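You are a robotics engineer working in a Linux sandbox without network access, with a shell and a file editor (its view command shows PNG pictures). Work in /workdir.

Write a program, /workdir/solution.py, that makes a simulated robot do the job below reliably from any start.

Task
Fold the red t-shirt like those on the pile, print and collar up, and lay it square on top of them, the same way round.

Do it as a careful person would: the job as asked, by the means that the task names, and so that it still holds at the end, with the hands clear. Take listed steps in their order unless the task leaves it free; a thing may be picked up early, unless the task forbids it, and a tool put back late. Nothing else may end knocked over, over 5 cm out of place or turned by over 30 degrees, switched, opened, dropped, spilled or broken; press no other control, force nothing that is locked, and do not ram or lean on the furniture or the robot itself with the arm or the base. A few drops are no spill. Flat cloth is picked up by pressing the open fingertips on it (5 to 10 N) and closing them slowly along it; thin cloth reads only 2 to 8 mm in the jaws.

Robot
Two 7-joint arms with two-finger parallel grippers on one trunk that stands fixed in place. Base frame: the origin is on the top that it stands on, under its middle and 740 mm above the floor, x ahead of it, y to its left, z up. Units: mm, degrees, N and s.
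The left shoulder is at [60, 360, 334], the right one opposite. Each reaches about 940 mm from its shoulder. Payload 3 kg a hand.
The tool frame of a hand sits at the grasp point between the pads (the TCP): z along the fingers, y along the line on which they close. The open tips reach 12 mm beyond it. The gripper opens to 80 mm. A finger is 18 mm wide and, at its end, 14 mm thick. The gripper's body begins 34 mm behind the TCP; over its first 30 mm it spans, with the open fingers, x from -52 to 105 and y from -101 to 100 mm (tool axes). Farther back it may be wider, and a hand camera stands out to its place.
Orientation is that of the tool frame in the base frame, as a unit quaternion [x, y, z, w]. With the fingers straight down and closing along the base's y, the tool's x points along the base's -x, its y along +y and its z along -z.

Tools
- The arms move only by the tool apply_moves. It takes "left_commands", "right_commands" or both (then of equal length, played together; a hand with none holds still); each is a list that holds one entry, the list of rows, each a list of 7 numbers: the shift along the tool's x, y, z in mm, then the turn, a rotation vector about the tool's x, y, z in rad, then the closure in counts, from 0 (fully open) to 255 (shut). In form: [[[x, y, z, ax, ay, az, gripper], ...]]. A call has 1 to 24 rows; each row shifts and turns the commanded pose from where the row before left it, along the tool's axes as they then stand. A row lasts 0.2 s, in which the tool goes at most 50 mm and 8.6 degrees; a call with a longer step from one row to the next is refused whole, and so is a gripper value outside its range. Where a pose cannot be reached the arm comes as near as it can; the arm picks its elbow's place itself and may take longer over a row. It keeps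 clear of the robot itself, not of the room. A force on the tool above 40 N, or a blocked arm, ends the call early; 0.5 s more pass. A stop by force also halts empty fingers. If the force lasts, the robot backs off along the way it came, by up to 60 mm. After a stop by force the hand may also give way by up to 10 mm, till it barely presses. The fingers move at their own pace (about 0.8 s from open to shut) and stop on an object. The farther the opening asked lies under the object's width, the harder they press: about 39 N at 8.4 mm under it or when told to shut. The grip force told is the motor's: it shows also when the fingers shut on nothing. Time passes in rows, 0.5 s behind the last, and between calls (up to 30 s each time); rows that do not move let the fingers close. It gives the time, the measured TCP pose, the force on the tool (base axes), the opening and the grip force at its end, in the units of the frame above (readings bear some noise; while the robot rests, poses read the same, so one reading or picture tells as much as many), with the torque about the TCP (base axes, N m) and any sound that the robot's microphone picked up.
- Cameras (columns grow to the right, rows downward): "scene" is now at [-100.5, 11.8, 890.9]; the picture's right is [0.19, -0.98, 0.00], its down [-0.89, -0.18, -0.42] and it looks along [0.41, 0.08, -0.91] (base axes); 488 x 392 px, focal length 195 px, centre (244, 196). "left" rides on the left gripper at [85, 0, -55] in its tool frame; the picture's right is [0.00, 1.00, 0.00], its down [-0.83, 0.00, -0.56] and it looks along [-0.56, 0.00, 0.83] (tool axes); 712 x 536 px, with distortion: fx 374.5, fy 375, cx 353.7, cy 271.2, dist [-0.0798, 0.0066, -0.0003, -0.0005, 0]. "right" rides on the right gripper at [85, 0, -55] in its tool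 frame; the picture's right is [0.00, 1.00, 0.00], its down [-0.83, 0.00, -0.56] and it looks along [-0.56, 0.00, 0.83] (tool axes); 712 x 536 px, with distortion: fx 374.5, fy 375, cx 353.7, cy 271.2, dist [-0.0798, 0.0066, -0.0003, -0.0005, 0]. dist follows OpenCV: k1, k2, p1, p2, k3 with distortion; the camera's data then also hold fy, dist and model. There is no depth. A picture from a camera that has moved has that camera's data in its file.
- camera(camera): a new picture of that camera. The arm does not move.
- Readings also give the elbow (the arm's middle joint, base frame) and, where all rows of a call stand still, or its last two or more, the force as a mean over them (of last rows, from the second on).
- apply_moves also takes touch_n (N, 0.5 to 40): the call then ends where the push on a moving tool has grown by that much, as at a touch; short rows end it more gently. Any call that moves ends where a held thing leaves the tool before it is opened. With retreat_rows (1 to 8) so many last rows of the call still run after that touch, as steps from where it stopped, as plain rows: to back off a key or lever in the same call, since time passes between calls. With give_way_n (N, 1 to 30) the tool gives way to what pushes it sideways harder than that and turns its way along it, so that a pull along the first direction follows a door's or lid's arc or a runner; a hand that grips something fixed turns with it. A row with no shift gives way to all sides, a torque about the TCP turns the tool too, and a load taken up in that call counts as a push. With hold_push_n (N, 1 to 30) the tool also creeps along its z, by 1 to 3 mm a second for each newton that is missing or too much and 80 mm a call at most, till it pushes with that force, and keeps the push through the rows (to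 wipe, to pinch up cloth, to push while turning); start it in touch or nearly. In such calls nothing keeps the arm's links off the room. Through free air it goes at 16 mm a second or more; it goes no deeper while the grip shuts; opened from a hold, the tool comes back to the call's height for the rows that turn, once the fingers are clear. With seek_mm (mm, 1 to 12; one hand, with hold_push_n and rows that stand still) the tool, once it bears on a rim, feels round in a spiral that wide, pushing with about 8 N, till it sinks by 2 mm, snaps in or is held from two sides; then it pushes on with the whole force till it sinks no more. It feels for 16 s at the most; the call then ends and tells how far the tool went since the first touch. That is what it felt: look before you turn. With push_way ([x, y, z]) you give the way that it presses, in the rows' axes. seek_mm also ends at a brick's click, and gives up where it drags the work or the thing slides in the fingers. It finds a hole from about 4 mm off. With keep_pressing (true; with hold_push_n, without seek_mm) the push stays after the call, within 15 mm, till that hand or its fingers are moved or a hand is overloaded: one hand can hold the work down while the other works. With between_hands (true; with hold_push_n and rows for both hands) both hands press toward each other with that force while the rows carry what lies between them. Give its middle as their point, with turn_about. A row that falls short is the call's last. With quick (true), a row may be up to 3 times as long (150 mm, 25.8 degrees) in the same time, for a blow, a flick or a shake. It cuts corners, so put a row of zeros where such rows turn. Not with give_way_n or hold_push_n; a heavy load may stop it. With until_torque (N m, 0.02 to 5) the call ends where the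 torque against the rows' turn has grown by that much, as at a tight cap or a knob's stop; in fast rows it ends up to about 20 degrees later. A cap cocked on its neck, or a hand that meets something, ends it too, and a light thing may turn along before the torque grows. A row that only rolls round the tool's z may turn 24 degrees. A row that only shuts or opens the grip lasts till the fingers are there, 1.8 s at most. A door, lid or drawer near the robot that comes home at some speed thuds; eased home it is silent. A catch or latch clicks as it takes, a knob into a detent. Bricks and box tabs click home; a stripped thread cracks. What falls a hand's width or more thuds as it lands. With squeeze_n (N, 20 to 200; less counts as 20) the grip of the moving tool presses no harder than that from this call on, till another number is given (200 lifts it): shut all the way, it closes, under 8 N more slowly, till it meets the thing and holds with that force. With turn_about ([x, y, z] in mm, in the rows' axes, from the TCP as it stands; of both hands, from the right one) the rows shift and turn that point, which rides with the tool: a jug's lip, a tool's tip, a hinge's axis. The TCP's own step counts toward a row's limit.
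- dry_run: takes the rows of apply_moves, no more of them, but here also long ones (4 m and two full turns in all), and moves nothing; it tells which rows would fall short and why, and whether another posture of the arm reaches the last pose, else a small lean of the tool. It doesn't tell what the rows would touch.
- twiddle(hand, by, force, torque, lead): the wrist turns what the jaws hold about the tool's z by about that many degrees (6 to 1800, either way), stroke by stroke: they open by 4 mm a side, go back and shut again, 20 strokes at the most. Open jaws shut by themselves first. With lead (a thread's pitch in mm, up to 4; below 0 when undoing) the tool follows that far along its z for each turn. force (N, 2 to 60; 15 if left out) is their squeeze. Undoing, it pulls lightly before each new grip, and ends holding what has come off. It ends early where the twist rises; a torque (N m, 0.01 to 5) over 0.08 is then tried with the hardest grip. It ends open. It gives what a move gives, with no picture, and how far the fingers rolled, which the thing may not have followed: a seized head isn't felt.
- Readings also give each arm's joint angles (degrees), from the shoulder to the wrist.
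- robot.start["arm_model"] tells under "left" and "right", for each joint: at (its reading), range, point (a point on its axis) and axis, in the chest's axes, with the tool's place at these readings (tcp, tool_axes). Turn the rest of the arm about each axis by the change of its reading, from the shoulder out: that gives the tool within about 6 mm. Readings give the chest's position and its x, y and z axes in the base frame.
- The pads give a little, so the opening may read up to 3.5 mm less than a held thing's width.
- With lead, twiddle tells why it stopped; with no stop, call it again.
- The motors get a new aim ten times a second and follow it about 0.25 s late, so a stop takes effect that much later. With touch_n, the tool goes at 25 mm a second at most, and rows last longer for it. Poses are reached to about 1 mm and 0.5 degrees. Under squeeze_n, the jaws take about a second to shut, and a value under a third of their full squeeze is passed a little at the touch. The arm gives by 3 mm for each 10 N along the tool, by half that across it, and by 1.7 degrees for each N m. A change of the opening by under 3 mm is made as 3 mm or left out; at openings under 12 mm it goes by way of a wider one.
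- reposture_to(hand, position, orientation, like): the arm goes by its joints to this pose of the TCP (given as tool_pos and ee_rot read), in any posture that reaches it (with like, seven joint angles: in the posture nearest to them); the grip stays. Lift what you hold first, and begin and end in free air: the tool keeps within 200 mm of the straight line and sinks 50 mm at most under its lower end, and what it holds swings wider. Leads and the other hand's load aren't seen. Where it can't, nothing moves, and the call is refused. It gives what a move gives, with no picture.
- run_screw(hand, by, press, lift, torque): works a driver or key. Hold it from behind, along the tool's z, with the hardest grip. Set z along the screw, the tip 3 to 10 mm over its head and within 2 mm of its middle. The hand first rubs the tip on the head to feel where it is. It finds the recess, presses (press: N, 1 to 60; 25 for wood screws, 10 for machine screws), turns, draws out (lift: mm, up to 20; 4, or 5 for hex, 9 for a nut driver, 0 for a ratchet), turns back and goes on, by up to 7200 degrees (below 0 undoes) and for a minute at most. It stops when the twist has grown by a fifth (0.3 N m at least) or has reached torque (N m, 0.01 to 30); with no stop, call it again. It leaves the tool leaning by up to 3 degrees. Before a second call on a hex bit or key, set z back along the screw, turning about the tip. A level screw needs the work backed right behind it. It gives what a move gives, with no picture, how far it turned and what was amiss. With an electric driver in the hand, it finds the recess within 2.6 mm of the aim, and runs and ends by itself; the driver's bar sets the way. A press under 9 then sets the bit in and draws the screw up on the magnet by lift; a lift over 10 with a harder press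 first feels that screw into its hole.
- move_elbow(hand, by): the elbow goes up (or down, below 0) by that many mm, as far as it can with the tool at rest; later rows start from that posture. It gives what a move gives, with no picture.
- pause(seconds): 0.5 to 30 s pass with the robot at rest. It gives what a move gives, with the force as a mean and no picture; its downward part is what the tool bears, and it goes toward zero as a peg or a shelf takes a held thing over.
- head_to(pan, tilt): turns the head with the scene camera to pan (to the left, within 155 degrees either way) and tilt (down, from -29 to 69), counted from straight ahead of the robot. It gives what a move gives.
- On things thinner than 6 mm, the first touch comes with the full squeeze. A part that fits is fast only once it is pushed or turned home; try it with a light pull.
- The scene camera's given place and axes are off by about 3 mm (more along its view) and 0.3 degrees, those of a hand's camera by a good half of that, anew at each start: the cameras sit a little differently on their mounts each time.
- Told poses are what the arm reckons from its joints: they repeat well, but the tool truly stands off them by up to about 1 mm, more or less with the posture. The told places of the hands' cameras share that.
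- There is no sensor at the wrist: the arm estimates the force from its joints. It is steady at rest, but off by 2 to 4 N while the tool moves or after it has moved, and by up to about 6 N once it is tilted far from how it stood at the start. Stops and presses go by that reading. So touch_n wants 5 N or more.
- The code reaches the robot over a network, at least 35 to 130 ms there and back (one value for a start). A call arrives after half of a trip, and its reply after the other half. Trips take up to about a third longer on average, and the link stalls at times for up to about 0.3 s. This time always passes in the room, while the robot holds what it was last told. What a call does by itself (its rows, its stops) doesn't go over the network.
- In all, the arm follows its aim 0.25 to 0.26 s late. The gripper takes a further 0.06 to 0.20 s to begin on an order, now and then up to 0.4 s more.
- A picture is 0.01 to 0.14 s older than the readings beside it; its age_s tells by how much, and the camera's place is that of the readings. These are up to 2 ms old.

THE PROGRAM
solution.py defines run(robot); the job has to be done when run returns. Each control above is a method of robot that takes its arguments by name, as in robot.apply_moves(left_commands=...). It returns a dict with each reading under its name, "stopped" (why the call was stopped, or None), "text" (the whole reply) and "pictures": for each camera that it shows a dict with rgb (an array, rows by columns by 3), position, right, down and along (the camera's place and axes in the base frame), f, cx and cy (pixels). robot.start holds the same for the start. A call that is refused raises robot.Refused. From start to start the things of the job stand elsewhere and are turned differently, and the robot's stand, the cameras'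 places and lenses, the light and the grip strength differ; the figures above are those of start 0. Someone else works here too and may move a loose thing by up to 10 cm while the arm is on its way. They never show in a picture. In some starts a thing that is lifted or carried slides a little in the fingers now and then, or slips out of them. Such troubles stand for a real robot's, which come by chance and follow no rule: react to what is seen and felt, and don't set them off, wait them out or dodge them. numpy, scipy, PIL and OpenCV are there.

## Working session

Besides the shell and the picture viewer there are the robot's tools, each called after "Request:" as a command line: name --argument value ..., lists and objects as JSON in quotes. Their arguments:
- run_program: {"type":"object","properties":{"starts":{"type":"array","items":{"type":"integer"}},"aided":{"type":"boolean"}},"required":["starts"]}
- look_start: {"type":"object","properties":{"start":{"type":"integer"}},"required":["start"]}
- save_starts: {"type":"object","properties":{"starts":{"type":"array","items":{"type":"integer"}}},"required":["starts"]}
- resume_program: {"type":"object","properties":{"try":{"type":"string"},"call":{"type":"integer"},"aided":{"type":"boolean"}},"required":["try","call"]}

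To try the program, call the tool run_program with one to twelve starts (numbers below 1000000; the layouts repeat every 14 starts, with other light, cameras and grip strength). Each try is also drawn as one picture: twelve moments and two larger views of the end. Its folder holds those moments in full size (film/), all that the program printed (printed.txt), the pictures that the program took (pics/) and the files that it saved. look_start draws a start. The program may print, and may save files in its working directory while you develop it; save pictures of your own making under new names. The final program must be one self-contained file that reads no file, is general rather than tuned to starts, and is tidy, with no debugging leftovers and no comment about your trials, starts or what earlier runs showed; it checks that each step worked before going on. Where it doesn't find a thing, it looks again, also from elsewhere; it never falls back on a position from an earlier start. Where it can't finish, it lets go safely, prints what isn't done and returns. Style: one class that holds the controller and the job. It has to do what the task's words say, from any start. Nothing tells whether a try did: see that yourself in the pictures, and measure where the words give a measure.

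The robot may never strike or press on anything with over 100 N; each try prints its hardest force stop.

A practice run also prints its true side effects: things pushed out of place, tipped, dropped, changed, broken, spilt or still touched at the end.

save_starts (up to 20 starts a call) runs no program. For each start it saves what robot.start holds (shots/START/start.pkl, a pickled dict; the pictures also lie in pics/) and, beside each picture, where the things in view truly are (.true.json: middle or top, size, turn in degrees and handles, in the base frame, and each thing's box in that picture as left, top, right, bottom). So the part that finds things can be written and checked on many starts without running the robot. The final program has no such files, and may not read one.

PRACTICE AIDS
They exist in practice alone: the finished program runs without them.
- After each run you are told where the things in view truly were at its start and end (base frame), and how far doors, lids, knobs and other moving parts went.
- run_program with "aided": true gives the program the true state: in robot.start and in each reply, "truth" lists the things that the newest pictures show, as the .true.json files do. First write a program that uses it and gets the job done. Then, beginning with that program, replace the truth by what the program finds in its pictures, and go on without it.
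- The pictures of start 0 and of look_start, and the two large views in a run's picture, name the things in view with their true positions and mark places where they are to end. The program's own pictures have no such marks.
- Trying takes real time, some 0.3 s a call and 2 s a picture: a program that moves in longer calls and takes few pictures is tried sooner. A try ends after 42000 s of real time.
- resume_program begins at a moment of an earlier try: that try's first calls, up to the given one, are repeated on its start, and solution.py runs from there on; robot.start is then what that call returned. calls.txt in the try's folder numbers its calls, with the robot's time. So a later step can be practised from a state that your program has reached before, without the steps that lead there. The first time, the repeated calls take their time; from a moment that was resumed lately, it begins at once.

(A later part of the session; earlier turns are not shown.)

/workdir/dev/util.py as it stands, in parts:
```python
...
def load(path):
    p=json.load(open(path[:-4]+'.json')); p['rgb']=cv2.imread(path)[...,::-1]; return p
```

```bash
cd /workdir && sed -n 1,420p dev/main.py
```

```text
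"""Folds a red t-shirt like those on a pile and lays it square on top of them.

The shirt stays print up throughout. Both hands pinch it on a fold line, lift it till the
part beyond the line hangs free and lower it on a slant, so that this part lands underneath.
That is done for the right side, for the left side and, onto the pile, for the lower half.
After each step the shirt is looked at again, and what is seen decides on the next step.

A frame is (x, y, yaw in degrees) on the table; its first axis runs from collar to hem and its
second to the left of that. A pose is (position, rotation) of a hand. Lengths are in mm.
"""
from contextlib import suppress

import cv2
import numpy as np
from scipy import ndimage
from scipy.optimize import least_squares
from scipy.spatial import cKDTree
from scipy.spatial.transform import Rotation

# The robot
HANDS = ("left", "right")
SIDE = {"left": 1, "right": -1}
SHOULDER = {hand: np.array([60.0, 360.0 * SIDE[hand], 334.0]) for hand in HANDS}
CAMERA = np.array([85.0, 0.0, -55.0])   # place of a hand's camera in the tool frame
GAZE = 25                               # degrees from the fingers to the middle of its free view
FINGER_LINE = 0.26                      # the fingers show below this line (in focal lengths)
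TIPS = 12                               # the fingertips reach this far beyond the TCP
HAND_LENGTH = 207                       # from the TCP to the last joint
WRIST_OFFSET = 88
ARM_REACH = 709                         # from the shoulder to the wrist
FALLEN_SHORT = 25                       # a hand this far from its goal hasn't got there
BODY = np.array([[30, 100, -34], [-30, 100, -34], [30, -100, -34], [-30, -100, -34],
                 [105, 35, -34], [105, -35, -34]])    # lowest corners of a gripper's body
ELBOW_UP = [25, 0, 0, 130, 0, 60, -160]               # joint angles of a posture clear of the room
WRIST_ASIDE = [-21, -9, 59, 148, 53, 34, -98]         # and of a left arm that leaves room for the right
UP = np.array([0.0, 0.0, 1.0])
CORNER = np.array([162.0, -170.0])      # the left hand goes no nearer to the trunk or the right arm

# The folds
SIDE_MARGIN = {-1: (-3, -1), 1: (-7, -7)}   # pinches beyond the pile's width, at shoulder and hem
SIDE_GAP = np.array([40, 48])               # cloth that these pinches gather
BOTH_LAYERS = 2.8                           # jaws that hold the front and the back read this at least
BEND = 15                                   # length of cloth that goes into the last bend
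GRIP_ACROSS = 35                            # side by side, the hands are this far from the middle
GRIP_SPLAY = 23                             # and lean apart by so many degrees as they pinch,
CARRY_SPLAY = 27                            # and by so many as they carry
LAY_END = (-11, 4)                          # where they let go, from the middle of the pile's edge
LAY_TURN = 1.2                              # degrees by which the cloth lands askew of the hands

# Seeing
CELL = 1.5
MAP = np.array([-100.0, -600.0]) + CELL * np.moveaxis(np.indices((600, 970), dtype=np.float32), 0, -1)
RED = 0.18
PRINT_MATCH = 0.45

TOLERANCE = 25
MOST_STEPS = 9
STEPS = ("fold the right side under", "fold the left side under",
         "fold the lower half under", "lay it square on the pile")


def axes(yaw):
    """The two level axes of a frame, as rows."""
    cos, sin = np.cos(np.radians(yaw)), np.sin(np.radians(yaw))
    return np.array([[cos, sin], [-sin, cos]])


def to_base(frame, points):
    return np.asarray(points) @ axes(frame[2]) + frame[:2]


def to_frame(frame, points):
    return (np.asarray(points) - frame[:2]) @ axes(frame[2]).T


def frame_at(frame, point):
    """The same frame with its origin at this point of it."""
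    return np.append(to_base(frame, point), frame[2])


def spot(frame, along, across, height):
    return np.append(to_base(frame, [along, across]), height)


def lattice(size):
    """The cells of a map of this size around the origin."""
    shape = np.round(np.asarray(size) / CELL).astype(int)
    return CELL * (np.moveaxis(np.indices(shape), 0, -1) - (shape - 1) / 2)


def wrap(angle):
    return (angle + 180) % 360 - 180


def fingers_down(yaw, tilt=0.0, roll=0.0):
    """At yaw 0 the camera is on the robot's side; tilt swings the fingers toward the camera."""
    return Rotation.from_euler("ZYX", [yaw, 180 + tilt, roll], degrees=True)


def about_up(yaw):
    return Rotation.from_euler("z", yaw, degrees=True)


def split_turn(hand, turn):
    """A hand's rotation as a yaw, counted within its wrist's range, and the lean that is left."""
    _, _, z, w = (turn * fingers_down(0).inv()).as_quat()
    yaw = wrap(2 * np.degrees(np.arctan2(z, w)) + 90 * SIDE[hand]) - 90 * SIDE[hand]
    return yaw, about_up(-yaw) * turn


class ShirtFolder:
    def __init__(self, robot):
        self.robot = robot
        self.state = robot.start
        self.gap = {hand: self.state[hand + "_finger_gap"] for hand in HANDS}
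        self.rest = None        # while the hands are on cloth: the poses in which to let go of it
        self.least_pinch = BOTH_LAYERS
        self.steps_done = 0
        self.shirt = None       # frame at the middle of the hem
        self.shirt_patch = None
        self.outline = None     # of the flat shirt, in its frame
        self.design = None      # map of the print
        self.design_at = None   # the print's middle in the shirt's frame
        self.pile = None        # frame at the middle of the pile's top
        self.pile_patch = None
        self.pile_size = None
        self.pile_top = 50      # a guess till it is measured
        self.pile_design_at = None

    # ------------------------------------------------------------------ moving

    def pose(self, hand):
        return (np.array(self.state[hand + "_tool_pos"], float),
                Rotation.from_quat(self.state[hand + "_ee_rot"]))

    def poses(self, hands=HANDS):
        return {hand: self.pose(hand) for hand in hands}

    def distance_to(self, poses):
        return max(np.linalg.norm(place - self.pose(hand)[0]) for hand, (place, _) in poses.items())

    @staticmethod
    def shifted(poses, shift):
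        return {hand: (place + shift, turn) for hand, (place, turn) in poses.items()}

    def rows(self, hand, poses, gaps):
        rows = []
        for (place, turn), (goal, goal_turn), gap in zip([self.pose(hand)] + poses, poses, gaps):
            rows.append(turn.inv().apply(goal - place).tolist()
                        + (turn.inv() * goal_turn).as_rotvec().tolist()
                        + [float(np.clip(255 * (1 - gap / 80), 0, 255))])
        return rows

    def plan(self, stops, step, least_rows):
        """Cuts the straight ways through the stops, each {hand: pose}, into poses a row apart."""
        way = [self.poses(stops[0])]
        for stop in stops:
            legs, count = {}, least_rows
            for hand, (goal, goal_turn) in stop.items():
                place, turn = way[-1][hand]
                yaw, lean = split_turn(hand, turn)
                goal_yaw, goal_lean = split_turn(hand, goal_turn)
                swing = (lean.inv() * goal_lean).as_rotvec()
                legs[hand] = place, goal - place, yaw, goal_yaw - yaw, lean, swing
                angle = np.hypot(goal_yaw - yaw, np.degrees(np.linalg.norm(swing)))
                count = int(np.ceil(max(count, np.linalg.norm(goal - place) / step, angle / 7.8)))
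            for part in np.arange(1, count + 1) / count:
                way.append({hand: (place + part * shift,
                                   about_up(yaw + part * spin) * lean * Rotation.from_rotvec(part * swing))
                            for hand, (place, shift, yaw, spin, lean, swing) in legs.items()})
        return way[1:]

    def travel(self, *stops, step=45, least_rows=1, gap=None, tries=3, **options):
        """Moves the hands through the stops, while their fingers go evenly to the gap, or each to its own."""
        way = self.plan(stops, step, least_rows)
        commands = {}
        for hand in way[0]:
            last_gap = self.gap[hand] if gap is None else np.broadcast_to(gap, 2)[HANDS.index(hand)]
            gaps = np.linspace(self.gap[hand], last_gap, len(way) + 1)[1:25]
            commands[hand + "_commands"] = [self.rows(hand, [poses[hand] for poses in way[:24]], gaps)]
            self.gap[hand] = gaps[-1]
        self.state = self.robot.apply_moves(**commands, **options)
        self.trace(way[:24])
        reason, left_over = self.state["stopped"], way[24:]
        if reason and ("other arm" not in reason or tries == 1):
            raise RuntimeError(reason)
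        misses = [self.distance_to(poses) for poses in way[:24]]
        if reason or (misses[-1] > FALLEN_SHORT and tries > 1):
            # The arms may stall as they avoid each other; they then go on a little farther apart.
            apart = self.pose("left")[0] - self.pose("right")[0]
            left_over = [{hand: (place + 2 * SIDE[hand] * apart / np.linalg.norm(apart), turn)
                          for hand, (place, turn) in poses.items()}
                         for poses in way[np.argmin(misses) + 1:] or way[-1:]]
            tries -= 1
        if left_over:
            self.travel(*left_over, step=step, gap=gap, tries=tries, **options)

    def reposture(self, hand, joints):
        """Brings an arm near these joint angles, while its hand stays."""
        try:
            self.state = self.robot.reposture_to(hand=hand, position=self.state[hand + "_tool_pos"],
                                                 orientation=self.state[hand + "_ee_rot"], like=joints)
        except self.robot.Refused as refusal:
            print(f"The {hand} arm keeps its posture: {refusal}")
        self.trace([self.poses()])

    def press_on(self, poses):
        """Comes down gently to the poses, which are on the cloth, and presses the fingertips on it."""
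        self.rest = self.shifted(poses, 10 * UP)
        self.travel(*[self.shifted(poses, height * UP) for height in (35, 20, 10, 5, 3, 2, 1, 0)])
        self.travel(self.poses(), least_rows=2, hold_push_n=7)

    def approach(self, poses, gap):
        """Goes over the poses, one hand at a time, and makes sure that the shirt lies as it was seen."""
        for hand, pose in self.shifted(poses, 55 * UP).items():
            self.travel({hand: pose}, gap=gap)
        if self.has_moved(self.picture("scene"), self.shirt_patch, 15, self.pile_patch):
            raise RuntimeError("the shirt was moved")

    def pinch(self, poses, gap, toward=0.0):
        """Gathers the cloth between the fingers; toward one of them, which stays, if its side is given."""
        self.approach(poses, gap)
        self.press_on(poses)
        pressed = self.poses()
        try:
            self.travel({hand: (place + (self.gap[hand] / 2 - 2) * toward, turn)
                         for hand, (place, turn) in pressed.items()}, least_rows=5, gap=0, hold_push_n=7)
            self.state = self.robot.pause(seconds=0.5)
            self.note(gaps=[self.state[hand + "_finger_gap"] for hand in HANDS])
            self.check_hold(self.least_pinch)
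        except RuntimeError:
            # Opened while they still press, the fingers spread the cloth flat again.
            self.travel(pressed, least_rows=5, gap=gap + 10, hold_push_n=7)
            self.least_pinch *= 0.95    # in case this shirt is thinner
            raise

    def check_hold(self, least=1.0):
        for hand in HANDS:
            if self.state[hand + "_finger_gap"] < least:
                raise RuntimeError(f"the {hand} hand holds too little cloth")

    def let_go(self, away=None):
        """Opens the fingers and takes them off the cloth: to these poses, or else back and up."""
        self.travel(self.poses(), gap=max(33, *self.gap.values()))
        self.rest = away or {hand: (place + 40 * UP - turn.apply(30 * UP), turn)
                             for hand, (place, turn) in self.poses().items()}
        self.travel(self.rest, step=28)
        self.rest = None

    def put_down(self):
        """After a setback: lowers what the hands still hold, as far as they get, and lets go of it."""
        if self.rest:
            with suppress(RuntimeError):
                self.travel(self.rest, step=20)
            self.let_go()

    @staticmethod
    def side_by_side(hand, frame, along, height, roll, splay, twist=0.0, across=GRIP_ACROSS):
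        """Pose with the fingertips at this place, closing along the frame, the camera outward.

        Roll points the fingers toward the collar, and splay leans the hand away from the other.
        """
        turn = (Rotation.from_euler("ZY", [frame[2] + twist, roll], degrees=True)
                * fingers_down(-90 * SIDE[hand], -splay))
        return spot(frame, along, SIDE[hand] * across, height) - turn.apply(TIPS * UP), turn

    @staticmethod
    def excess(hand, place, turn):
        """By how much a pose overstretches the arm and comes too near the left shoulder."""
        fingers = turn.apply(UP)
        flange = place - HAND_LENGTH * fingers
        inward = np.cross(fingers, np.cross(SHOULDER[hand] - flange, fingers))
        wrist = flange + WRIST_OFFSET * inward / np.linalg.norm(inward)
        parts = np.vstack([place + turn.apply([[0, 100, -50], [0, -100, -50], [105, 0, -60]]), wrist])
        room = np.linalg.norm((parts - SHOULDER["left"])[:, :2], axis=1)
        return np.maximum(0, np.append(np.linalg.norm(wrist - SHOULDER[hand]) - ARM_REACH,
                                       np.array([110, 110, 100, 180]) - room))

    def within_reach(self, hand, frame, along, height, roll):
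        """Like side_by_side, but leaning the hand as the arm's reach and the pile under it demand."""
        def pose_for(change):
            return self.side_by_side(hand, frame, along + 0.15 * change[1],
                                     *(change + [height, roll, CARRY_SPLAY, 0]))

        def cost(change):
            place, turn = pose_for(change)
            body = place + turn.apply(BODY)
            floor = np.where(to_frame(frame, body[:, :2])[:, 0] < along - 50, self.pile_top + 35, 12)
            return np.concatenate([change / [8, 25, 10, 15], self.excess(hand, place, turn) / 2,
                                   np.maximum(0, floor - body[:, 2]) / 2])

        return pose_for(least_squares(cost, np.ones(4), bounds=([0, -90, 0, -30], [20, 20, 25, 10])).x)

    @staticmethod
    def view_pose(target, yaw, slant, distance):
        """Pose of a hand whose camera has the target in the middle of its free view."""
        turn = fingers_down(yaw, GAZE - slant)
        gaze = np.array([-np.sin(np.radians(GAZE)), 0, np.cos(np.radians(GAZE))])
        return target - turn.apply(distance * gaze + CAMERA), turn

    # ------------------------------------------------------------------ seeing

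    def picture(self, camera):
        return dict(self.robot.camera(camera=camera)["pictures"][camera], camera=camera)

    @staticmethod
    def redness(picture, points, height):
        """How red the picture is at these places of a level plane; NaN where it doesn't show them."""
        red, green, blue = np.moveaxis(np.asarray(picture["rgb"], np.float32), -1, 0)
        score = (red - green - 1.5 * np.maximum(green - blue, 0)) / (red + green + 20)
        camera_axes = np.array([picture["right"], picture["down"], picture["along"]]).T
        seen = points @ camera_axes[:2] + (height * UP - picture["position"]) @ camera_axes
        depth = np.maximum(seen[..., 2], 1.0)
        x, y = np.clip(seen[..., 0] / depth, -3, 3), np.clip(seen[..., 1] / depth, -3, 3)
        if picture.get("dist") is not None:
            k1, k2, p1, p2, k3 = picture["dist"]
            r2 = x * x + y * y
            gain = 1 + r2 * (k1 + r2 * (k2 + r2 * k3))
            x, y = (x * gain + 2 * p1 * x * y + p2 * (r2 + 2 * x * x),
                    y * gain + p1 * (r2 + 2 * y * y) + 2 * p2 * x * y)
        column = picture["cx"] + picture["f"] * x
        row = picture["cy"] + picture.get("fy", picture["f"]) * y
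        values = cv2.remap(score, column.astype(np.float32), row.astype(np.float32),
                           cv2.INTER_LINEAR, borderValue=np.nan)
        if picture["camera"] in HANDS:
            values[y > FINGER_LINE] = np.nan
        return values

    @staticmethod
    def patches(redness):
        """The red patches on a map of the table, the largest first."""
        red = redness > RED
        solid = ndimage.binary_fill_holes(ndimage.binary_closing(red, iterations=2))
        labels, count = ndimage.label(ndimage.binary_opening(solid, iterations=3))
        areas = np.bincount(labels.ravel()) * CELL ** 2
        unseen = ndimage.binary_dilation(np.isnan(redness), iterations=2)
        found = []
        for label in range(1, count + 1):
            if areas[label] > 5000:
                mask = labels == label
                found.append({"mask": mask,
                              "area": areas[label],
                              "centre": MAP[mask].mean(0),
                              "outline": MAP[mask & ~ndimage.binary_erosion(mask)],
                              "print": MAP[ndimage.binary_erosion(mask, iterations=2) & ~red],
                              "whole": not (mask & unseen).any()})
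        return sorted(found, key=lambda patch: -patch["area"])

    def patch_near(self, redness, place):
        found = [patch for patch in self.patches(redness)
                 if np.linalg.norm(patch["centre"] - place) < 250]
        return min(found, key=lambda patch: np.linalg.norm(patch["centre"] - place), default=None)

    def has_moved(self, picture, patch, height, other):
        """Whether the picture shows red cloth next to where this patch was, the other one aside."""
        cloth = np.minimum(self.redness(picture, MAP, 0), self.redness(picture, MAP, height)) > RED
        to_patch, to_other = (CELL * ndimage.distance_transform_edt(~known["mask"])
                              for known in (patch, other))
        astray = cloth & (to_patch > 20) & (to_patch < 100) & (to_other > 50)
        self.note(astray=[(cloth & (to_patch > m) & (to_patch < 100) & (to_other > 50)).sum() * CELL ** 2 for m in (5, 10, 15, 20)])
        return astray.sum() * CELL ** 2 > 600

    def find_print(self, picture, near, height, about_yaw=0, spread=48):
        """The frame at the middle of the print that lies near a place; None if none shows."""
        cells = lattice(CELL * np.array(self.design.shape) + 240)
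        margin = (np.array(cells.shape[:2]) - self.design.shape) / 2
        wanted = ndimage.gaussian_laplace(self.design, 2)
        energy = np.sum(wanted ** 2)

        def match(yaw):
            frame = np.append(near, wrap(yaw))
            seen = np.nan_to_num(self.redness(picture, to_base(frame, cells), height))
            seen = ndimage.gaussian_laplace(np.clip(seen, 0, 2 * RED), 2)
            contrast = cv2.matchTemplate(seen ** 2, np.ones_like(wanted), cv2.TM_CCORR) / energy
            contrast = np.sqrt(np.maximum(contrast, 0.05))      # so that a blank area can't match
            scores = cv2.matchTemplate(seen, wanted, cv2.TM_CCORR) / energy / contrast
            best = np.unravel_index(scores.argmax(), scores.shape)
            return scores[best], frame_at(frame, CELL * (best - margin))

        rough = max(about_yaw + np.arange(-spread, spread + 1, 6), key=lambda yaw: match(yaw)[0])
        score, design = max(map(match, rough + np.arange(-3, 3.1, 0.5)), key=lambda found: found[0])
        self.note(score=float(score), design=design)
        return design if score > PRINT_MATCH else None

    def look_down(self, place, aside=0):
        """A picture by the left hand from straight above a place, or from that far beside it."""
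        x, y = place - SHOULDER["left"][:2]
        frame = np.append(place, np.degrees(np.arctan2(y, x)))
        self.travel({"left": self.view_pose(spot(frame, 0, aside, self.pile_top), frame[2], 0, 380)}, gap=80)
        return self.picture("left")

    def find_things(self):
        """Finds roughly where the shirt and the pile are: the two largest red patches."""
        for head in (None, (15, 65), (45, 60), (-20, 60)):
            if head:
                self.state = self.robot.head_to(pan=head[0], tilt=head[1])
            found = self.patches(self.redness(self.picture("scene"), MAP, self.pile_top / 2))
            if found:
                self.shirt_patch = found[0]
            if len(found) > 1:
                self.pile_patch = found[1]
                return
        if self.shirt_patch is None:
            raise RuntimeError("no red shirt was found")
        for place in SHOULDER["left"][:2] + [[300, 0], [250, 250]]:
            for patch in self.patches(self.redness(self.look_down(place), MAP, self.pile_top / 2)):
                if not (patch["mask"] & self.shirt_patch["mask"]).any():
                    self.pile_patch = patch
                    return
        raise RuntimeError("no pile was found")

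    def see_shirt(self):
        """Looks at the shirt on the table from beyond its hem, till all of it is in the picture."""
        middle = self.shirt_patch["centre"]
        for ahead in (375, 375, 335, 415):
            poses = {"right": self.view_pose(np.array([ahead, middle[1], 0]), 180, GAZE, 560),
                     "left": (np.array([430, max(middle[1] + 300, 200), 260]), fingers_down(-180))}
            self.travel(poses)
            if self.distance_to(poses) > FALLEN_SHORT:
                for hand, pose in poses.items():
```

```bash
cd /workdir && sed -n 420,1000p dev/main.py
```

```text
                for hand, pose in poses.items():
                    self.travel({hand: pose})
            for hand in HANDS:
                self.reposture(hand, ELBOW_UP)
            picture = self.picture("right")
            patch = self.patch_near(self.redness(picture, MAP, 3), middle)
            if patch and patch["whole"] and abs(patch["centre"][1] - middle[1]) < 50:
                self.shirt_patch = patch
                return picture
            if patch:
                middle = patch["centre"]
        raise RuntimeError("the shirt could not be seen whole")

    def learn_shirt(self):
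        """Notes the flat shirt's outline and print, in the frame that its symmetry gives."""
        picture = self.see_shirt()
        patch = self.shirt_patch
        outline, tree = patch["outline"], cKDTree(patch["outline"])

        def frame_of(guess):
            return frame_at(np.append(patch["centre"], guess[0]), [0, guess[1]])

        def asymmetry(guess):
            frame = frame_of(guess)
            return tree.query(to_base(frame, to_frame(frame, outline[::3]) * [1, -1]))[0]

        rough = min(range(-90, 90, 3), key=lambda yaw: asymmetry([yaw, 0]).mean())
        middle = frame_of(least_squares(asymmetry, [rough + 0.5, 0.5], loss="cauchy", f_scale=3).x)
        along, across = to_frame(middle, outline).T
        if along[np.abs(across).argmax()] > 0 or abs(middle[2]) > 45 or len(patch["print"]) < 100:
            raise RuntimeError("the shirt doesn't lie print up with its collar toward the robot")
        self.shirt = frame_at(middle, [np.median(along[(along > 0) & (np.abs(across) < 120)]), 0])
        self.outline = to_frame(self.shirt, outline)
        low, high = np.percentile(to_frame(self.shirt, patch["print"]), [1, 99], axis=0)
        self.design_at = (low + high) / 2
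        cells = to_base(self.shirt, self.design_at + lattice(high - low + 6))
        self.design = np.clip(self.redness(picture, cells, 3), 0, 2 * RED)

    def locate_shirt(self):
        """Finds the shirt's frame anew, and how many of its sides lie folded under."""
        half = self.pile_size[1] / 2
        shapes = [np.clip(self.outline, [-np.inf, low], [np.inf, high])
                  for low, high in ((-np.inf, np.inf), (-half, np.inf), (-half, half))]
        for _ in range(2):
            picture = self.see_shirt()
            design = self.find_print(picture, self.shirt_patch["centre"], 6)
            if design is None:
                continue
            guess = frame_at(design, -self.design_at)
            seen = to_frame(guess, self.shirt_patch["outline"])
            misfits = [max(np.percentile(cKDTree(one).query(other)[0], 98)
                           for one, other in ((seen, shape), (shape, seen))) for shape in shapes]
            self.note(misfits=misfits)
            if min(misfits) < 40:
                break
        else:
            raise RuntimeError("the shirt lies crumpled")
        self.steps_done = int(np.argmin(misfits))
        if self.steps_done == 2:
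            self.shirt = self.strip_frame(picture, guess)
        else:
            flat = self.outline[self.outline[:, 1] > (60 if self.steps_done else -np.inf)]
            tree = cKDTree(self.shirt_patch["outline"])
            self.shirt = least_squares(lambda frame: tree.query(to_base(frame, flat))[0], guess,
                                       loss="cauchy", f_scale=3).x
        self.note(shirt=self.shirt)

    def strip_frame(self, picture, guess):
        """The frame of the shirt with both sides folded, midway between its long edges."""
        patch = self.patch_near(self.redness(picture, MAP, 8), self.shirt_patch["centre"])
        along, across = to_frame(guess, patch["outline"]).T
        body = (along > along.min() + 45) & (along < along.max() - 45)
        edges = [np.polyfit(along[edge], across[edge], 1)
                 for edge in (body & (across > 0), body & (across < 0))]
        slope, offset = np.mean(edges, axis=0)
        hem = np.median(along[(along > along.mean()) & (np.abs(across) < 60)])
        self.note(widths=np.polyval(edges[0] - edges[1], [-420, -220, -20]), middle=np.polyval([slope, offset], [-420, -220, -20]))
        return frame_at(guess, [hem, offset + slope * hem]) + [0, 0, np.degrees(slope)]

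    def see_pile(self):
        """Two pictures from above, each with all of the pile in it."""
        pictures = []
        for _ in range(6):
            picture = self.look_down(self.pile_patch["centre"], 70 if pictures else -70)
            patch = self.patch_near(self.redness(picture, MAP, self.pile_top), self.pile_patch["centre"])
            if patch is None:
                self.find_things()
                continue
            self.pile_patch = patch
            if patch["whole"]:
                pictures.append(picture)
            if len(pictures) == 2:
                return pictures
        raise RuntimeError("the pile could not be seen whole")

    def measure_pile(self):
        """Takes the pile's height, size and place from two views, and its way round from the print."""
        for _ in range(2):
            pictures = self.see_pile()
            centre = self.pile_patch["centre"]
            middle = centre + lattice([110, 110])
            top = max(range(5, 160), key=lambda height: np.corrcoef(
                [np.nan_to_num(self.redness(picture, middle, height)).ravel() for picture in pictures])[0, 1])
            design = self.find_print(pictures[1], centre, top, spread=180)
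            if design is not None:
                break
        else:
            raise RuntimeError("no print shows on the pile")
        rim = np.minimum(*[self.redness(picture, MAP, top - 8) for picture in pictures])
        self.pile_top, self.pile_patch = top, self.patch_near(rim, centre)
        outline = to_frame(design, self.pile_patch["outline"])
        self.pile_size = np.ptp(outline, axis=0)
        self.pile_design_at = -(outline.min(0) + outline.max(0)) / 2
        self.pile = frame_at(design, -self.pile_design_at)
        self.note(pile=self.pile, size=self.pile_size, top=top, at=self.pile_design_at)

    def follow_pile(self):
        """With the hands full: finds the pile anew from the head if it has been moved."""
        picture = self.picture("scene")
        if self.has_moved(picture, self.pile_patch, self.pile_top, self.shirt_patch):
            near = to_base(self.pile, self.pile_design_at)
            design = self.find_print(picture, near, self.pile_top, self.pile[2])
            if design is not None:
                self.pile = frame_at(design, -self.pile_design_at)

    # ------------------------------------------------------------------ the job

    def fold_line(self, side):
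        """The pinches of a side fold in the shirt's frame: at the shoulder and at the hem."""
        at_shoulder, at_hem = self.pile_size[1] / 2 + np.array(SIDE_MARGIN[side])
        shoulder = self.outline[np.abs(np.abs(self.outline[:, 1]) - at_shoulder) < 3, 0].min()
        return {"left": np.array([shoulder + 20, side * at_shoulder]),
                "right": np.array([-25, side * at_hem])}

    def work_place(self):
        """The shirt's frame with its fold lines in reach and room to fold it, clear of the pile."""
        pile = cKDTree(self.pile_patch["outline"])
        for room in range(75, 0, -3):
            frame = np.append(CORNER + [0, room] - self.fold_line(-1)["left"], 0)
            if pile.query(to_base(frame, self.outline))[0].min() > 28:
                break
        return frame

    def expect_shirt_at(self, frame, across=0):
        self.shirt_patch["centre"] = to_base(frame, [self.outline[:, 0].mean(), across])

    def slide_to(self, goal):
        """Slides the flat shirt over the table under the fingertips of both hands."""
        def hands_at(frame, height):
            return {hand: (spot(frame, part * self.outline[:, 0].min(), 0, height),
                           fingers_down(frame[2] + 180))
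                    for hand, part in zip(HANDS, (0.7, 0.11))}

        self.approach(hands_at(self.shirt, TIPS + 2), 80)
        self.press_on(hands_at(self.shirt, TIPS + 2))
        pressed = np.mean([self.pose(hand)[0][2] for hand in HANDS])
        self.rest = hands_at(goal, pressed + 10)
        self.travel(*[hands_at(frame, pressed) for frame in np.linspace(self.shirt, goal, 4)[1:]],
                    step=10, hold_push_n=7)
        self.let_go()
        self.expect_shirt_at(goal)

    def fold_side(self, side):
        """Lifts the fold line till the sleeve hangs free, and lays it down outward over the sleeve."""
        line = self.fold_line(side)
        sleeve = np.abs(self.outline[:, 1]).max() - abs(line["left"][1])

        def hands_at(frame, inward, height, roll=0):
            """Each number holds for both hands; a pair is for the shoulder and the hem."""
            return {hand: (spot(frame, *(line[hand] - [0, side * inward]), height),
                           fingers_down(frame[2] + 180, 0, -side * roll))
                    for hand, inward, roll in zip(HANDS, np.broadcast_to(inward, 2), np.broadcast_to(roll, 2))}

        if side < 0:
            goal, crest = np.append(CORNER - line["left"], 0), (sleeve + 13, sleeve + 13)
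        else:
            goal, crest = self.shirt, (sleeve - 6, sleeve + 2)
        self.pinch(hands_at(self.shirt, 0, TIPS + 2), SIDE_GAP, np.append(-side * axes(self.shirt[2])[1], 0))
        # Straight up at first, lest the cloth roll up a sleeve that already lies under it.
        self.travel(self.shifted(self.poses(), 33 * UP), hands_at(self.shirt, 75, 95), hands_at(goal, *crest),
                    step=20)
        self.check_hold()
        self.rest = hands_at(goal, (0, 4), 24, (10, 18))
        self.travel(hands_at(goal, 88, 90, (8, 30)), hands_at(goal, (28, 32), 42, (10, 30)), self.rest, step=20)
        self.let_go(hands_at(goal, 0, 80))
        self.expect_shirt_at(goal, 30 if side < 0 else 0)

    def lift_by_middle(self):
        """Pinches the folded strip side by side where its last fold goes, and lets both halves hang."""
        fold = self.outline[:, 0].min() + self.pile_size[0] + BEND

        def hands_at(along, height, splay, across=GRIP_ACROSS):
            return {hand: self.side_by_side(hand, self.shirt, along, height, 0, splay, across=across)
                    for hand in HANDS}

        self.travel(hands_at(fold + 60, 190, GRIP_SPLAY, 150))
        self.reposture("left", WRIST_ASIDE)
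        self.pinch(hands_at(fold, 7, GRIP_SPLAY), 48)
        self.travel(hands_at(fold, 90, GRIP_SPLAY + 2), hands_at(fold + 40, 250, CARRY_SPLAY), step=20)
        self.check_hold()

    def lay_on_pile(self):
        """Sets the hanging collar end down on the pile's and draws the rest out over the pile."""
        def hands_at(frame, along, height, roll):
            return {hand: self.within_reach(hand, frame, along, self.pile_top + height, roll)
                    for hand in HANDS}

        end = frame_at(self.pile, [self.pile_size[0] / 2 + LAY_END[0], LAY_END[1]]) + [0, 0, LAY_TURN]
        hanging = self.pile_size[0] - 27
        first = frame_at(end, [-hanging, 0])
        here = np.append((self.pose("left")[0] + self.pose("right")[0])[:2] / 2, self.shirt[2])
        beside = np.array([max(first[0], 330), first[1] - 90, first[2]])
        self.travel(*[hands_at(here + part * (beside - here), 0, hanging + 50, 55 * min(1, 1.5 * part))
                      for part in np.linspace(0, 1, 7)[1:]],
                    *[hands_at(frame, 0, hanging + 45, 60) for frame in np.linspace(beside, first, 4)[1:]],
                    step=28)
        self.check_hold()
        slant = np.linspace([-hanging, hanging + 10, 60], [-25, 38, 45], 7)
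        self.rest, self.steps_done = hands_at(end, 0, 28, 45), 3
        self.travel(*[hands_at(end, *stop) for stop in slant], self.rest, step=15)
        self.let_go()

    def pat_fold(self):
        """Takes the right hand away, and presses the last fold flat with the left."""
        self.travel({"right": (np.array([420, 80, 260]), fingers_down(90))}, gap=80)
        self.travel(self.shifted(self.poses(["left"]), 60 * UP), gap=80)
        turn = fingers_down(self.pile[2], 18)

        def hand_at(across, height):
            tips = spot(self.pile, self.pile_size[0] / 2 - 26, across, self.pile_top + height)
            return {"left": (tips - turn.apply(TIPS * UP), turn)}

        self.travel(hand_at(28, 150))
        for across in (28, -28):
            self.rest = hand_at(across, 70)
            self.travel(self.rest, hand_at(across, 45))
            self.travel(hand_at(across, 22), step=6)
            self.travel(hand_at(across, 22), least_rows=2, hold_push_n=3)
            self.travel(self.rest, step=25)
        self.rest = None

    def inspect(self):
        """Checks from above that the shirt lies like the one under it."""
        picture = self.look_down(self.pile[:2])
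        design = self.find_print(picture, self.pile[:2], self.pile_top + 30, self.pile[2])
        patch = self.patch_near(self.redness(picture, MAP, self.pile_top + 15), self.pile[:2])
        if design is None or patch is None:
            raise RuntimeError("the print doesn't show smooth on top")
        offset = np.abs(to_frame(self.pile, design[:2]) - self.pile_design_at).max()
        overhang = (np.abs(to_frame(self.pile, patch["outline"])) - self.pile_size / 2).max()
        turned = abs(wrap(design[2] - self.pile[2]))
        self.note(off=to_frame(self.pile, design[:2]) - self.pile_design_at, yaw=design[2] - self.pile[2], lo=to_frame(self.pile, patch["outline"]).min(0), hi=to_frame(self.pile, patch["outline"]).max(0))
        result = f"{offset:.0f} mm and {turned:.0f} degrees off the pile, with {overhang:.0f} mm overhang"
        if max(offset, overhang) > TOLERANCE or turned > 10:
            raise RuntimeError(f"the shirt lies {result}")
        print(f"Done: the folded shirt lies {result}.")

    def next_step(self):
        """Does what the shirt needs next, as it was last seen."""
        if self.steps_done == 2:
            self.measure_pile()
            self.lift_by_middle()
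            self.follow_pile()
            self.lay_on_pile()
        elif self.steps_done == 1:
            self.fold_side(1)
        else:
            place = self.work_place()
            if np.abs(to_base(place, self.outline) - to_base(self.shirt, self.outline)).max() > 15:
                self.slide_to(place)
            else:
                self.fold_side(-1)

    def attempt(self, step):
        try:
            step()
        except RuntimeError as setback:
            print(f"Setback: {setback}.")
            self.put_down()

    def fold_and_stack(self):
        self.find_things()
        self.learn_shirt()
        self.measure_pile()
        for _ in range(MOST_STEPS):
            self.locate_shirt()
            self.attempt(self.next_step)
            if self.steps_done == 3:
                self.attempt(self.pat_fold)
                self.inspect()
                return
        raise RuntimeError("there were too many setbacks")

    def run(self):
        try:
            self.fold_and_stack()
        except (RuntimeError, self.robot.Refused) as trouble:
            print(f"Not done: {', '.join(STEPS[self.steps_done:])}. Reason: {trouble}.")
            try:
                self.put_down()
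            except (RuntimeError, self.robot.Refused):
                self.robot.apply_moves(**{hand + "_commands": [[[0] * 7] * 4] for hand in HANDS})

    def trace(self, part):
        pass

    def note(self, **values):
        pass


def run(robot):
    ShirtFolder(robot).run()
```

```bash
cd /workdir && ls runs | tail -30; cat dev/ev.py; cat dev/edges.py; cat dev/hooks.py; sed -n 1,60p dev/kin.py
```

```text
080_start8401
080_start8402
080_start8403
080_start8404
080_start8406
080_start8407
080_start8409
080_start8410
080_start8411
081_start8410
082_start8410
083_start11202
083_start11203
083_start11204
083_start11205
083_start11206
083_start11207
083_start11208
083_start11209
083_start11210
083_start11211
083_start11212
083_start11213
084_start11210
085_start11210
086_start11210
087_start11210
088_start11210
089_start11210
090_start11205
import sys,glob,re,ast; sys.path.insert(0,'dev')
from util import *
from main import to_frame,to_base,axes
PILES=[(288,529,-14),(304,461,-13),(403,420,24),(315,447,8),(292,472,32),(324,521,-8),(371,461,-3),(376,391,-26),(337,457,-8),(364,357,9),(327,459,-29),(438,259,-3),(367,382,33),(383,417,-3)]
ims=[]
import os; K=int(os.environ.get('K',1))
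def S(a): return str(np.round(a).astype(int).tolist()).replace(', ',',')
for d in [d for a in sys.argv[1:] for d in sorted(glob.glob(f'runs/{a}*'),key=lambda d:int(d.split('start')[1]))]:
    n=int(d.split('start')[1]); fr=np.array(PILES[n%14],float); L=open(d+'/printed.txt').read().splitlines()
    T=[ast.literal_eval(l[l.index('{'):]) for l in L if l.startswith('   truth')]
    sh=[t for t in T if t['name']=='red t-shirt']; pl=[t for t in T if t['name']!='red t-shirt' and t['centre'][2]>45]
    if pl: fr=np.array([*pl[-1]['centre'][:2],pl[-1]['yaw']-90.])
    if sh:
        t=sh[-K]; c=np.array(t['corners'],float); c[:,:2]=to_frame(fr,c[:,:2])
        print(d[5:],'corners',S(c),'hem',S(to_frame(fr,np.array(t['own_corners'])[:2,:2])),'neck',S(to_frame(fr,t['neck'][:2])),'mid',S(to_frame(fr,t['centre'][:2])),'top',t['top_z'],t['lies_open'])
    fs=sorted(glob.glob(d+'/pics/*left.png'))
    if not fs: continue
    p=load(fs[-K]); k=1.25; N=400
    g=(N/2-np.moveaxis(np.indices((N,N)),0,-1))/k; P=to_base(fr,g)
    uv=project(p,np.dstack([P,np.full((N,N),76.)])).astype(np.float32)
    im=cv2.remap(np.ascontiguousarray(p['rgb'][...,::-1]),uv[...,0],uv[...,1],cv2.INTER_CUBIC)
    im=np.clip(im*(190/np.percentile(im[150:250,150:250,2],60)),0,255).astype(np.uint8)
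    for m,col in ((0,(255,255,0)),(25,(0,200,255))):
        cv2.rectangle(im,(round(N/2-k*(94.5+m)),round(N/2-k*(114.5+m))),(round(N/2+k*(94.5+m)),round(N/2+k*(114.5+m))),col,1)
    cv2.putText(im,d[5:],(3,14),0,.5,(255,0,0),2); ims.append(im)
cols=min(4,len(ims))
while len(ims)%cols: ims.append(ims[0]*0)
cv2.imwrite('/tmp/e.png',np.vstack([np.hstack(ims[i:i+cols]) for i in range(0,len(ims),cols)]))
import sys,glob; sys.path.insert(0,'dev')
from util import *
from main import *
PILES=[(288.5,529,-14),(304,461,-13),(403,420,24),(315,447,8),(292,472,32),(324,521,-8),(371,461,-3),(376,391,-26),(337,457,-8),(364,357,9),(327,459,-29),(438,259,-3),(367,382,33),(383,417,-3)]
A=[]
for d in [d for a in sys.argv[1:] for d in sorted(glob.glob(f'runs/{a}_*'),key=lambda d:int(d.split('start')[1]))]:
    n=int(d.split('start')[1]); fr=np.array(PILES[n%14],float)
    p=dict(load(sorted(glob.glob(d+'/pics/*left.png'))[-1]),camera='left')
    pa=min(ShirtFolder.patches(ShirtFolder.redness(p,MAP,76)),key=lambda q:np.linalg.norm(q['centre']-fr[:2]))
    a,c=to_frame(fr,pa['outline']).T
    f=(a>55)&(a<95)
    pr=dict(load(sorted(glob.glob(d+'/pics/*right.png'))[-1]),camera='right')
    q=ShirtFolder.patches(ShirtFolder.redness(pr,MAP,8))[0]; o=q['outline']; x0=o[:,0].min()
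    w=[np.ptp(o[abs(o[:,0]-x0-k)<10,1]) for k in (50,237,410)]
    v=[c.max(),c.min(),c[f].max(),c[f].min(),a.min(),a.max(),np.ptp(c),np.ptp(a),*w]; A.append(v)
    print(f'{n:6d} L{n%14:<2d} L/R {v[0]:.0f} {v[1]:.0f} fold {v[2]:.0f} {v[3]:.0f} along {v[4]:.0f} {v[5]:.0f} size {v[6]:.0f}x{v[7]:.0f} strip',*np.round(w).astype(int))
A=np.array(A); np.set_printoptions(precision=1,suppress=True,linewidth=200); print(A.mean(0)); print(A.std(0))


import time as _time, pickle as _pickle, sys as _sys
np.set_printoptions(precision=1, suppress=True, linewidth=250)
_t0=_time.time()
def _trace(s,part):
    l=s.state
    f=_sys._getframe(2)
    while f.f_code.co_name=='travel': f=f.f_back
    who=f.f_code.co_name+':'+str(f.f_lineno)
    out=[]
    for h in part[-1]:
        p,R=s.pose(h); e=p-part[-1][h][0]; a=np.degrees((R.inv()*part[-1][h][1]).magnitude())
        out.append(f"{h[0]}: {p.round().astype(int).tolist()}"+(f" OFF{e.round().astype(int).tolist()},{a:.0f}" if np.linalg.norm(e)>3.5 or a>2 else '')+f" F{np.round(l[h+'_ft_force']).astype(int).tolist()} g{l[h+'_finger_gap']} j{np.round(l[h+'_joint angles']).astype(int).tolist()} ex{l[h+'_elbow'][0]:.0f} |")
    print(f"[{l['time']:.1f} {_time.time()-_t0:.0f}s] {who} n{len(part)}",*[o.replace(', ',',') for o in out],l['stopped'] or '')
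    extra=[x for x in l['text'].splitlines() if not x.startswith(('left','right','chest','time','head','stops so'))]
    if extra: print('TEXT',who,' / '.join(extra))
ShirtFolder.trace=_trace
def _note(s,**v): print('  NOTE',*[f"{k}={np.round(x,2) if not isinstance(x,(str,dict,type(None))) else x}" for k,x in v.items()])
ShirtFolder.note=_note
def _picture(s,camera):
    r=s.robot.camera(camera=camera)
    t=r.get('truth') or []
    if isinstance(t,dict): t=t['things']
    seen=set()
    for x in t:
        if x['name'] in seen: continue
        seen.add(x['name'])
        if 'shirt' in x['name']: print('   truth',camera,str({k:(np.round(x[k]).astype(int).tolist() if k not in('name','lies_open') else x[k]) for k in x if k not in('box','size','tilt','foot_top_z')}).replace(', ',','))
    return dict(r['pictures'][camera],camera=camera)
ShirtFolder.picture=_picture
def _dump(s):
    import gzip
    _pickle.dump({k:v for k,v in vars(s).items() if k not in('robot','state')},gzip.open(f"state_{s.state['time']:.0f}.pkl",'wb'))
_next=ShirtFolder.next_step
def _next2(s): _dump(s); _next(s)
ShirtFolder.next_step=_next2
def run(robot):
    try: ShirtFolder(robot).run()
    finally: print(' '*2600)
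import numpy as np, pickle
from scipy.spatial.transform import Rotation as Rot
from scipy.optimize import least_squares
M=pickle.load(open('/workdir/shots/0/start.pkl','rb'))['arm_model']
def fk(h,q):
    m=M[h]; R=np.eye(3); t=np.zeros(3); pts=[]
    for a,p,q0,qi in zip(m['axis'],m['point'],m['at'],q):
        p=np.array(p); pts.append(R@p+t+[0,0,334])
        Ri=Rot.from_rotvec(np.array(a)*np.radians(qi-q0)).as_matrix()
        t=t+R@(p-Ri@p); R=R@Ri
    return R@np.array(m['tcp'])+t+[0,0,334], R@np.array(m['tool_axes']).T, np.array(pts)
def ik(h,p,R,q0=None,j3=0):
    m=M[h]
    if q0 is None:
        sg=1 if h=='left' else -1
        az=np.degrees(np.arctan2(p[1]-360*sg,p[0]-60)); y=R.apply([0,1,0]); yaw=np.degrees(np.arctan2(-y[0],y[1]))
        j1=-sg*az; j7=(sg*yaw+j1+225)%360-225
        q0=[j1,10,0,130,0,40,j7]
    def f(q):
        t,Q,_=fk(h,q); return np.r_[t-p,300*(Rot.from_matrix(Q)*R.inv()).as_rotvec(),0.3*(q[2]-j3)]
    r=least_squares(f,q0); return r.x, fk(h,r.x)[2]
```

```bash
cd /workdir && ls shots | head -30; python3 - <<'E'
import json,glob
for s in range(14):
    fs=glob.glob(f'shots/{s}/pics/*scene*.true.json')
    if not fs: print(s,'none'); continue
    d=json.load(open(fs[0]))
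    items=d if isinstance(d,list) else d.get('things',d)
    print(s,[(t.get('name'),t.get('middle') or t.get('top'),t.get('turn')) for t in items] if isinstance(items,list) else items)
E
```

```text
0
1
10
11
12
13
184
186
191
193
194
195
2
200
207
209
214
221
223
3
4
5
6
7
8
9
0 [('red t-shirt', None, None), ('folded red t-shirt', None, None), ('folded red t-shirt', None, None), ('folded red t-shirt', None, None)]
1 [('red t-shirt', None, None), ('folded red t-shirt', None, None), ('folded red t-shirt', None, None), ('folded red t-shirt', None, None)]
2 [('red t-shirt', None, None), ('folded red t-shirt', None, None), ('folded red t-shirt', None, None), ('folded red t-shirt', None, None)]
3 [('red t-shirt', None, None), ('folded red t-shirt', None, None)]
4 [('red t-shirt', None, None), ('folded red t-shirt', None, None), ('folded red t-shirt', None, None), ('folded red t-shirt', None, None)]
5 [('red t-shirt', None, None), ('folded red t-shirt', None, None), ('folded red t-shirt', None, None), ('folded red t-shirt', None, None)]
6 [('red t-shirt', None, None), ('folded red t-shirt', None, None), ('folded red t-shirt', None, None), ('folded red t-shirt', None, None)]
7 [('red t-shirt', None, None), ('folded red t-shirt', None, None), ('folded red t-shirt', None, None), ('folded red t-shirt', None, None)]
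8 [('red t-shirt', None, None), ('folded red t-shirt', None, None), ('folded red t-shirt', None, None), ('folded red t-shirt', None, None)]
9 [('red t-shirt', None, None), ('folded red t-shirt', None, None), ('folded red t-shirt', None, None), ('folded red t-shirt', None, None)]
10 [('red t-shirt', None, None), ('folded red t-shirt', None, None), ('folded red t-shirt', None, None), ('folded red t-shirt', None, None)]
11 [('red t-shirt', None, None), ('folded red t-shirt', None, None), ('folded red t-shirt', None, None), ('folded red t-shirt', None, None)]
12 [('red t-shirt', None, None), ('folded red t-shirt', None, None), ('folded red t-shirt', None, None), ('folded red t-shirt', None, None)]
13 [('red t-shirt', None, None), ('folded red t-shirt', None, None), ('folded red t-shirt', None, None), ('folded red t-shirt', None, None)]
```

```bash
cd /workdir && for d in runs/08[4-9]_* runs/090_*; do echo == $d; cut -c1-230 $d/printed.txt | grep -v '^ *$' | head -24; done; python3 - <<'E'
import pickle
M=pickle.load(open('/workdir/shots/0/start.pkl','rb'))['arm_model']
print(M['left']['range'])
E
```

```text
== runs/084_start11210
time: 94.8 | left_tool_pos: [430.4, 206.2, 260.2] | left_ee_rot: [1.0, 0.001, 0.0, 0.0] | left_ft_force: [-0.4, 2.1, -0.6] | left_finger_gap: 33.0 | left_grip_force: 0.1 | left_joint angles: [40.6, -20.8, -18.2, 151.1, -8.5, 49.1,
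== runs/085_start11210
time: 118.8 | left_tool_pos: [354.9, -43.8, 19.0] | left_ee_rot: [0.691, 0.695, -0.139, 0.142] | left_ft_force: [-2.6, -0.1, 4.8] | left_mean force: [-2.39, 0.62, 4.21] | left_finger_gap: 47.8 | left_grip_force: 0.0 | left_joint a
== runs/086_start11210
time: 126.0 | left_tool_pos: [355.9, -44.1, 19.0] | left_ee_rot: [0.692, 0.694, -0.138, 0.145] | left_ft_force: [-0.2, 0.1, 7.6] | left_mean force: [-0.58, 0.01, 7.69] | left_finger_gap: 6.0 | left_grip_force: 19.2 | left_joint an
== runs/087_start11210
time: 131.3 | left_tool_pos: [394.9, -42.1, 257.7] | left_ee_rot: [0.683, 0.692, -0.167, 0.165] | left_ft_force: [-1.5, -1.2, -1.2] | left_finger_gap: 5.2 | left_grip_force: 41.8 | left_joint angles: [-23.8, -12.8, 71.4, 139.4, 56
== runs/088_start11210
time: 143.6 | left_tool_pos: [441.4, 445.3, 89.7] | left_ee_rot: [0.723, 0.54, -0.377, -0.21] | left_ft_force: [-0.4, 0.1, -0.7] | left_finger_gap: 4.7 | left_grip_force: 41.8 | left_joint angles: [-36.9, 31.8, 26.1, 119.2, -13.5,
== runs/089_start11210
[164.9 797s] look_down:389 n1 l: [378,477,349] F[-1,1,-1] g80.1 j[-52,-24,28,136,8,91,-10] ex51 | 
   truth left {'name': 'red t-shirt','centre': [339,451,78],'corners': [[463,481,66],[274,573,74],[215,426,86],[386,340,80]],'top_z': 105,'own_corners': [[241,463,75],[272,506,71],[281,419,80],[301,468,69]],'lies_open': 0.26,'neck
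   truth left {'name': 'folded red t-shirt','centre': [327,459,52],'yaw': 61}
  NOTE score=0.39 design=[357.4 438.3 -22.5]
the print doesn't show smooth on top
[170.7 801s] run:787 n24 l: [432,413,284] F[0,1,0] g80.1 j[-9,-16,-1,142,4,72,-168] ex49 | 
[172.9 802s] run:787 n8 l: [445,393,265] F[1,3,0] g80.1 j[-1,-7,3,135,-14,79,-202] ex106 | 
[174.3 803s] run:789 n4 l: [362,438,136] F[0,2,0] g49.9 j[-5,-4,-2,155,-21,56,-200] ex122 | 
[176.0 814s] run:790 n5 l: [363,440,95] F[1,3,1] g49.9 j[-5,4,-2,155,-23,49,-197] ex162 | 
[177.0 827s] run:791 n2 l: [362,440,94] F[0,2,1] g49.9 j[-5,4,-2,155,-23,48,-197] ex163 | 
[183.4 920s] run:792 n4 l: [361,441,90] OFF[-1,1,-4],0 F[2,2,1] g79.3 j[-6,5,-2,155,-24,48,-197] ex166 | 
[184.4 930s] run:793 n2 l: [362,439,135] F[0,2,1] g79.6 j[-5,-4,-2,155,-21,55,-200] ex122 | 
[185.4 934s] run:789 n2 l: [305,470,135] F[2,2,-1] g49.4 j[-9,-12,-6,165,-27,53,-202] ex76 | 
[187.0 943s] run:790 n5 l: [306,471,95] F[2,1,1] g49.4 j[-10,-2,-6,164,-30,45,-198] ex126 | 
[188.0 955s] run:791 n2 l: [306,471,95] F[2,2,0] g49.4 j[-10,-2,-6,164,-30,45,-198] ex126 | 
[190.2 982s] run:792 n4 l: [304,473,90] OFF[-2,2,-4],0 F[0,2,2] g79.8 j[-10,-2,-6,164,-31,44,-198] ex131 | 
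[191.2 994s] run:793 n2 l: [306,470,136] F[1,1,-2] g80.1 j[-8,-12,-6,164,-27,53,-202] ex76 | 
[192.8 999s] run:794 n5 l: [447,393,264] F[2,3,-1] g80.1 j[0,-6,1,134,-13,80,-202] ex109 | 
[198.3 1002s] look_down:389 n24 l: [392,459,330] F[1,2,0] g80.1 j[-37,-33,23,148,3,71,-51] ex-7 | 
[200.3 1003s] look_down:389 n7 l: [378,478,350] F[-1,1,-2] g80.1 j[-51,-24,27,136,7,91,-9] ex50 | 
   truth left {'name': 'red t-shirt','centre': [337,449,75],'corners': [[463,481,68],[273,571,76],[209,428,83],[386,339,80]],'top_z': 98,'own_corners': [[241,464,72],[270,507,69],[279,412,76],[296,467,67]],'lies_open': 0.26,'neck'
   truth left {'name': 'folded red t-shirt','centre': [327,459,52],'yaw': 61}
  NOTE score=0.65 design=[356.4 440.3 -25. ]
  NOTE off=[-1.9  1.6] yaw=4.0 lo=[-114.3  -95.4] hi=[119.3  88. ]
== runs/090_start11205
[160.9 697s] look_down:389 n1 l: [370,549,349] F[0,-3,-1] g79.9 j[-50,-18,17,132,4,90,-4] ex66 | 
   truth left {'name': 'red t-shirt','centre': [334,519,76],'corners': [[438,590,71],[239,623,78],[236,424,75],[422,434,80]],'top_z': 105,'own_corners': [[238,489,72],[249,544,73],[274,483,85],[283,552,81]],'lies_open': 0.27,'neck
   truth left {'name': 'folded red t-shirt','centre': [324,521,52],'yaw': 82}
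  NOTE score=0.41 design=[358.6 520.1  -6.5]
the print doesn't show smooth on top
[166.7 701s] run:787 n24 l: [441,511,283] F[1,-3,-1] g79.9 j[-14,-9,-9,134,3,74,-168] ex85 | 
[168.6 702s] run:787 n6 l: [459,502,266] F[2,-3,0] g79.9 j[-9,0,-5,127,-11,81,-198] ex139 | 
[170.7 704s] run:789 n4 l: [365,516,135] F[0,-1,-2] g49.8 j[-12,2,-9,148,-16,58,-197] ex145 | 
[172.3 711s] run:790 n5 l: [364,516,96] F[2,-2,0] g49.8 j[-12,8,-9,148,-17,52,-196] ex179 | 
[173.3 723s] run:791 n2 l: [364,515,95] F[2,-2,0] g49.8 j[-12,8,-9,149,-17,51,-196] ex179 | 
[179.7 809s] run:792 n4 l: [360,516,88] OFF[-4,0,-7],0 F[1,-1,1] g79.9 j[-13,9,-9,149,-17,50,-195] ex183 | 
[180.6 818s] run:793 n2 l: [364,515,135] F[2,-2,-2] g79.9 j[-12,1,-8,149,-16,58,-197] ex144 | 
[181.6 818s] run:789 n2 l: [300,524,135] F[2,-2,-1] g49.5 j[-15,-6,-11,159,-22,56,-197] ex99 | 
[183.2 825s] run:790 n5 l: [301,524,96] F[0,-2,-1] g49.5 j[-15,1,-12,158,-22,48,-196] ex140 | 
[184.2 835s] run:791 n2 l: [299,524,94] F[1,-2,0] g49.5 j[-15,1,-12,159,-23,48,-196] ex141 | 
[186.3 862s] run:792 n4 l: [297,525,90] OFF[-2,1,-4],0 F[2,-2,1] g79.9 j[-16,2,-12,159,-23,47,-196] ex144 | 
[187.3 870s] run:793 n2 l: [299,524,135] F[0,-1,-3] g79.9 j[-15,-7,-12,159,-22,56,-198] ex98 | 
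[189.7 871s] run:794 n5 l: [458,503,266] F[0,-1,0] g79.9 j[-9,0,-6,127,-11,82,-198] ex140 | 
[195.0 874s] look_down:389 n24 l: [385,541,334] F[2,-2,-2] g79.9 j[-42,-24,16,140,-3,75,-34] ex34 | 
[196.8 875s] look_down:389 n6 l: [370,549,350] F[2,-2,-2] g79.9 j[-48,-18,15,132,3,90,-4] ex63 | 
   truth left {'name': 'red t-shirt','centre': [333,518,75],'corners': [[437,590,71],[239,625,77],[236,422,73],[422,433,82]],'top_z': 103,'own_corners': [[237,488,72],[248,544,72],[274,482,84],[282,552,79]],'lies_open': 0.27,'neck
   truth left {'name': 'folded red t-shirt','centre': [324,521,52],'yaw': 82}
  NOTE score=0.45 design=[353.5 515.8 -10. ]
  NOTE off=[-6.7  2.7] yaw=-2.0 lo=[-114.5 -113.5] hi=[116.8  93.5]
[[-164.0, 164.0], [-99.0, 99.0], [-164.0, 164.0], [6.0, 174.0], [-164.0, 164.0], [-33.0, 179.0], [-209.0, 119.0]]
```

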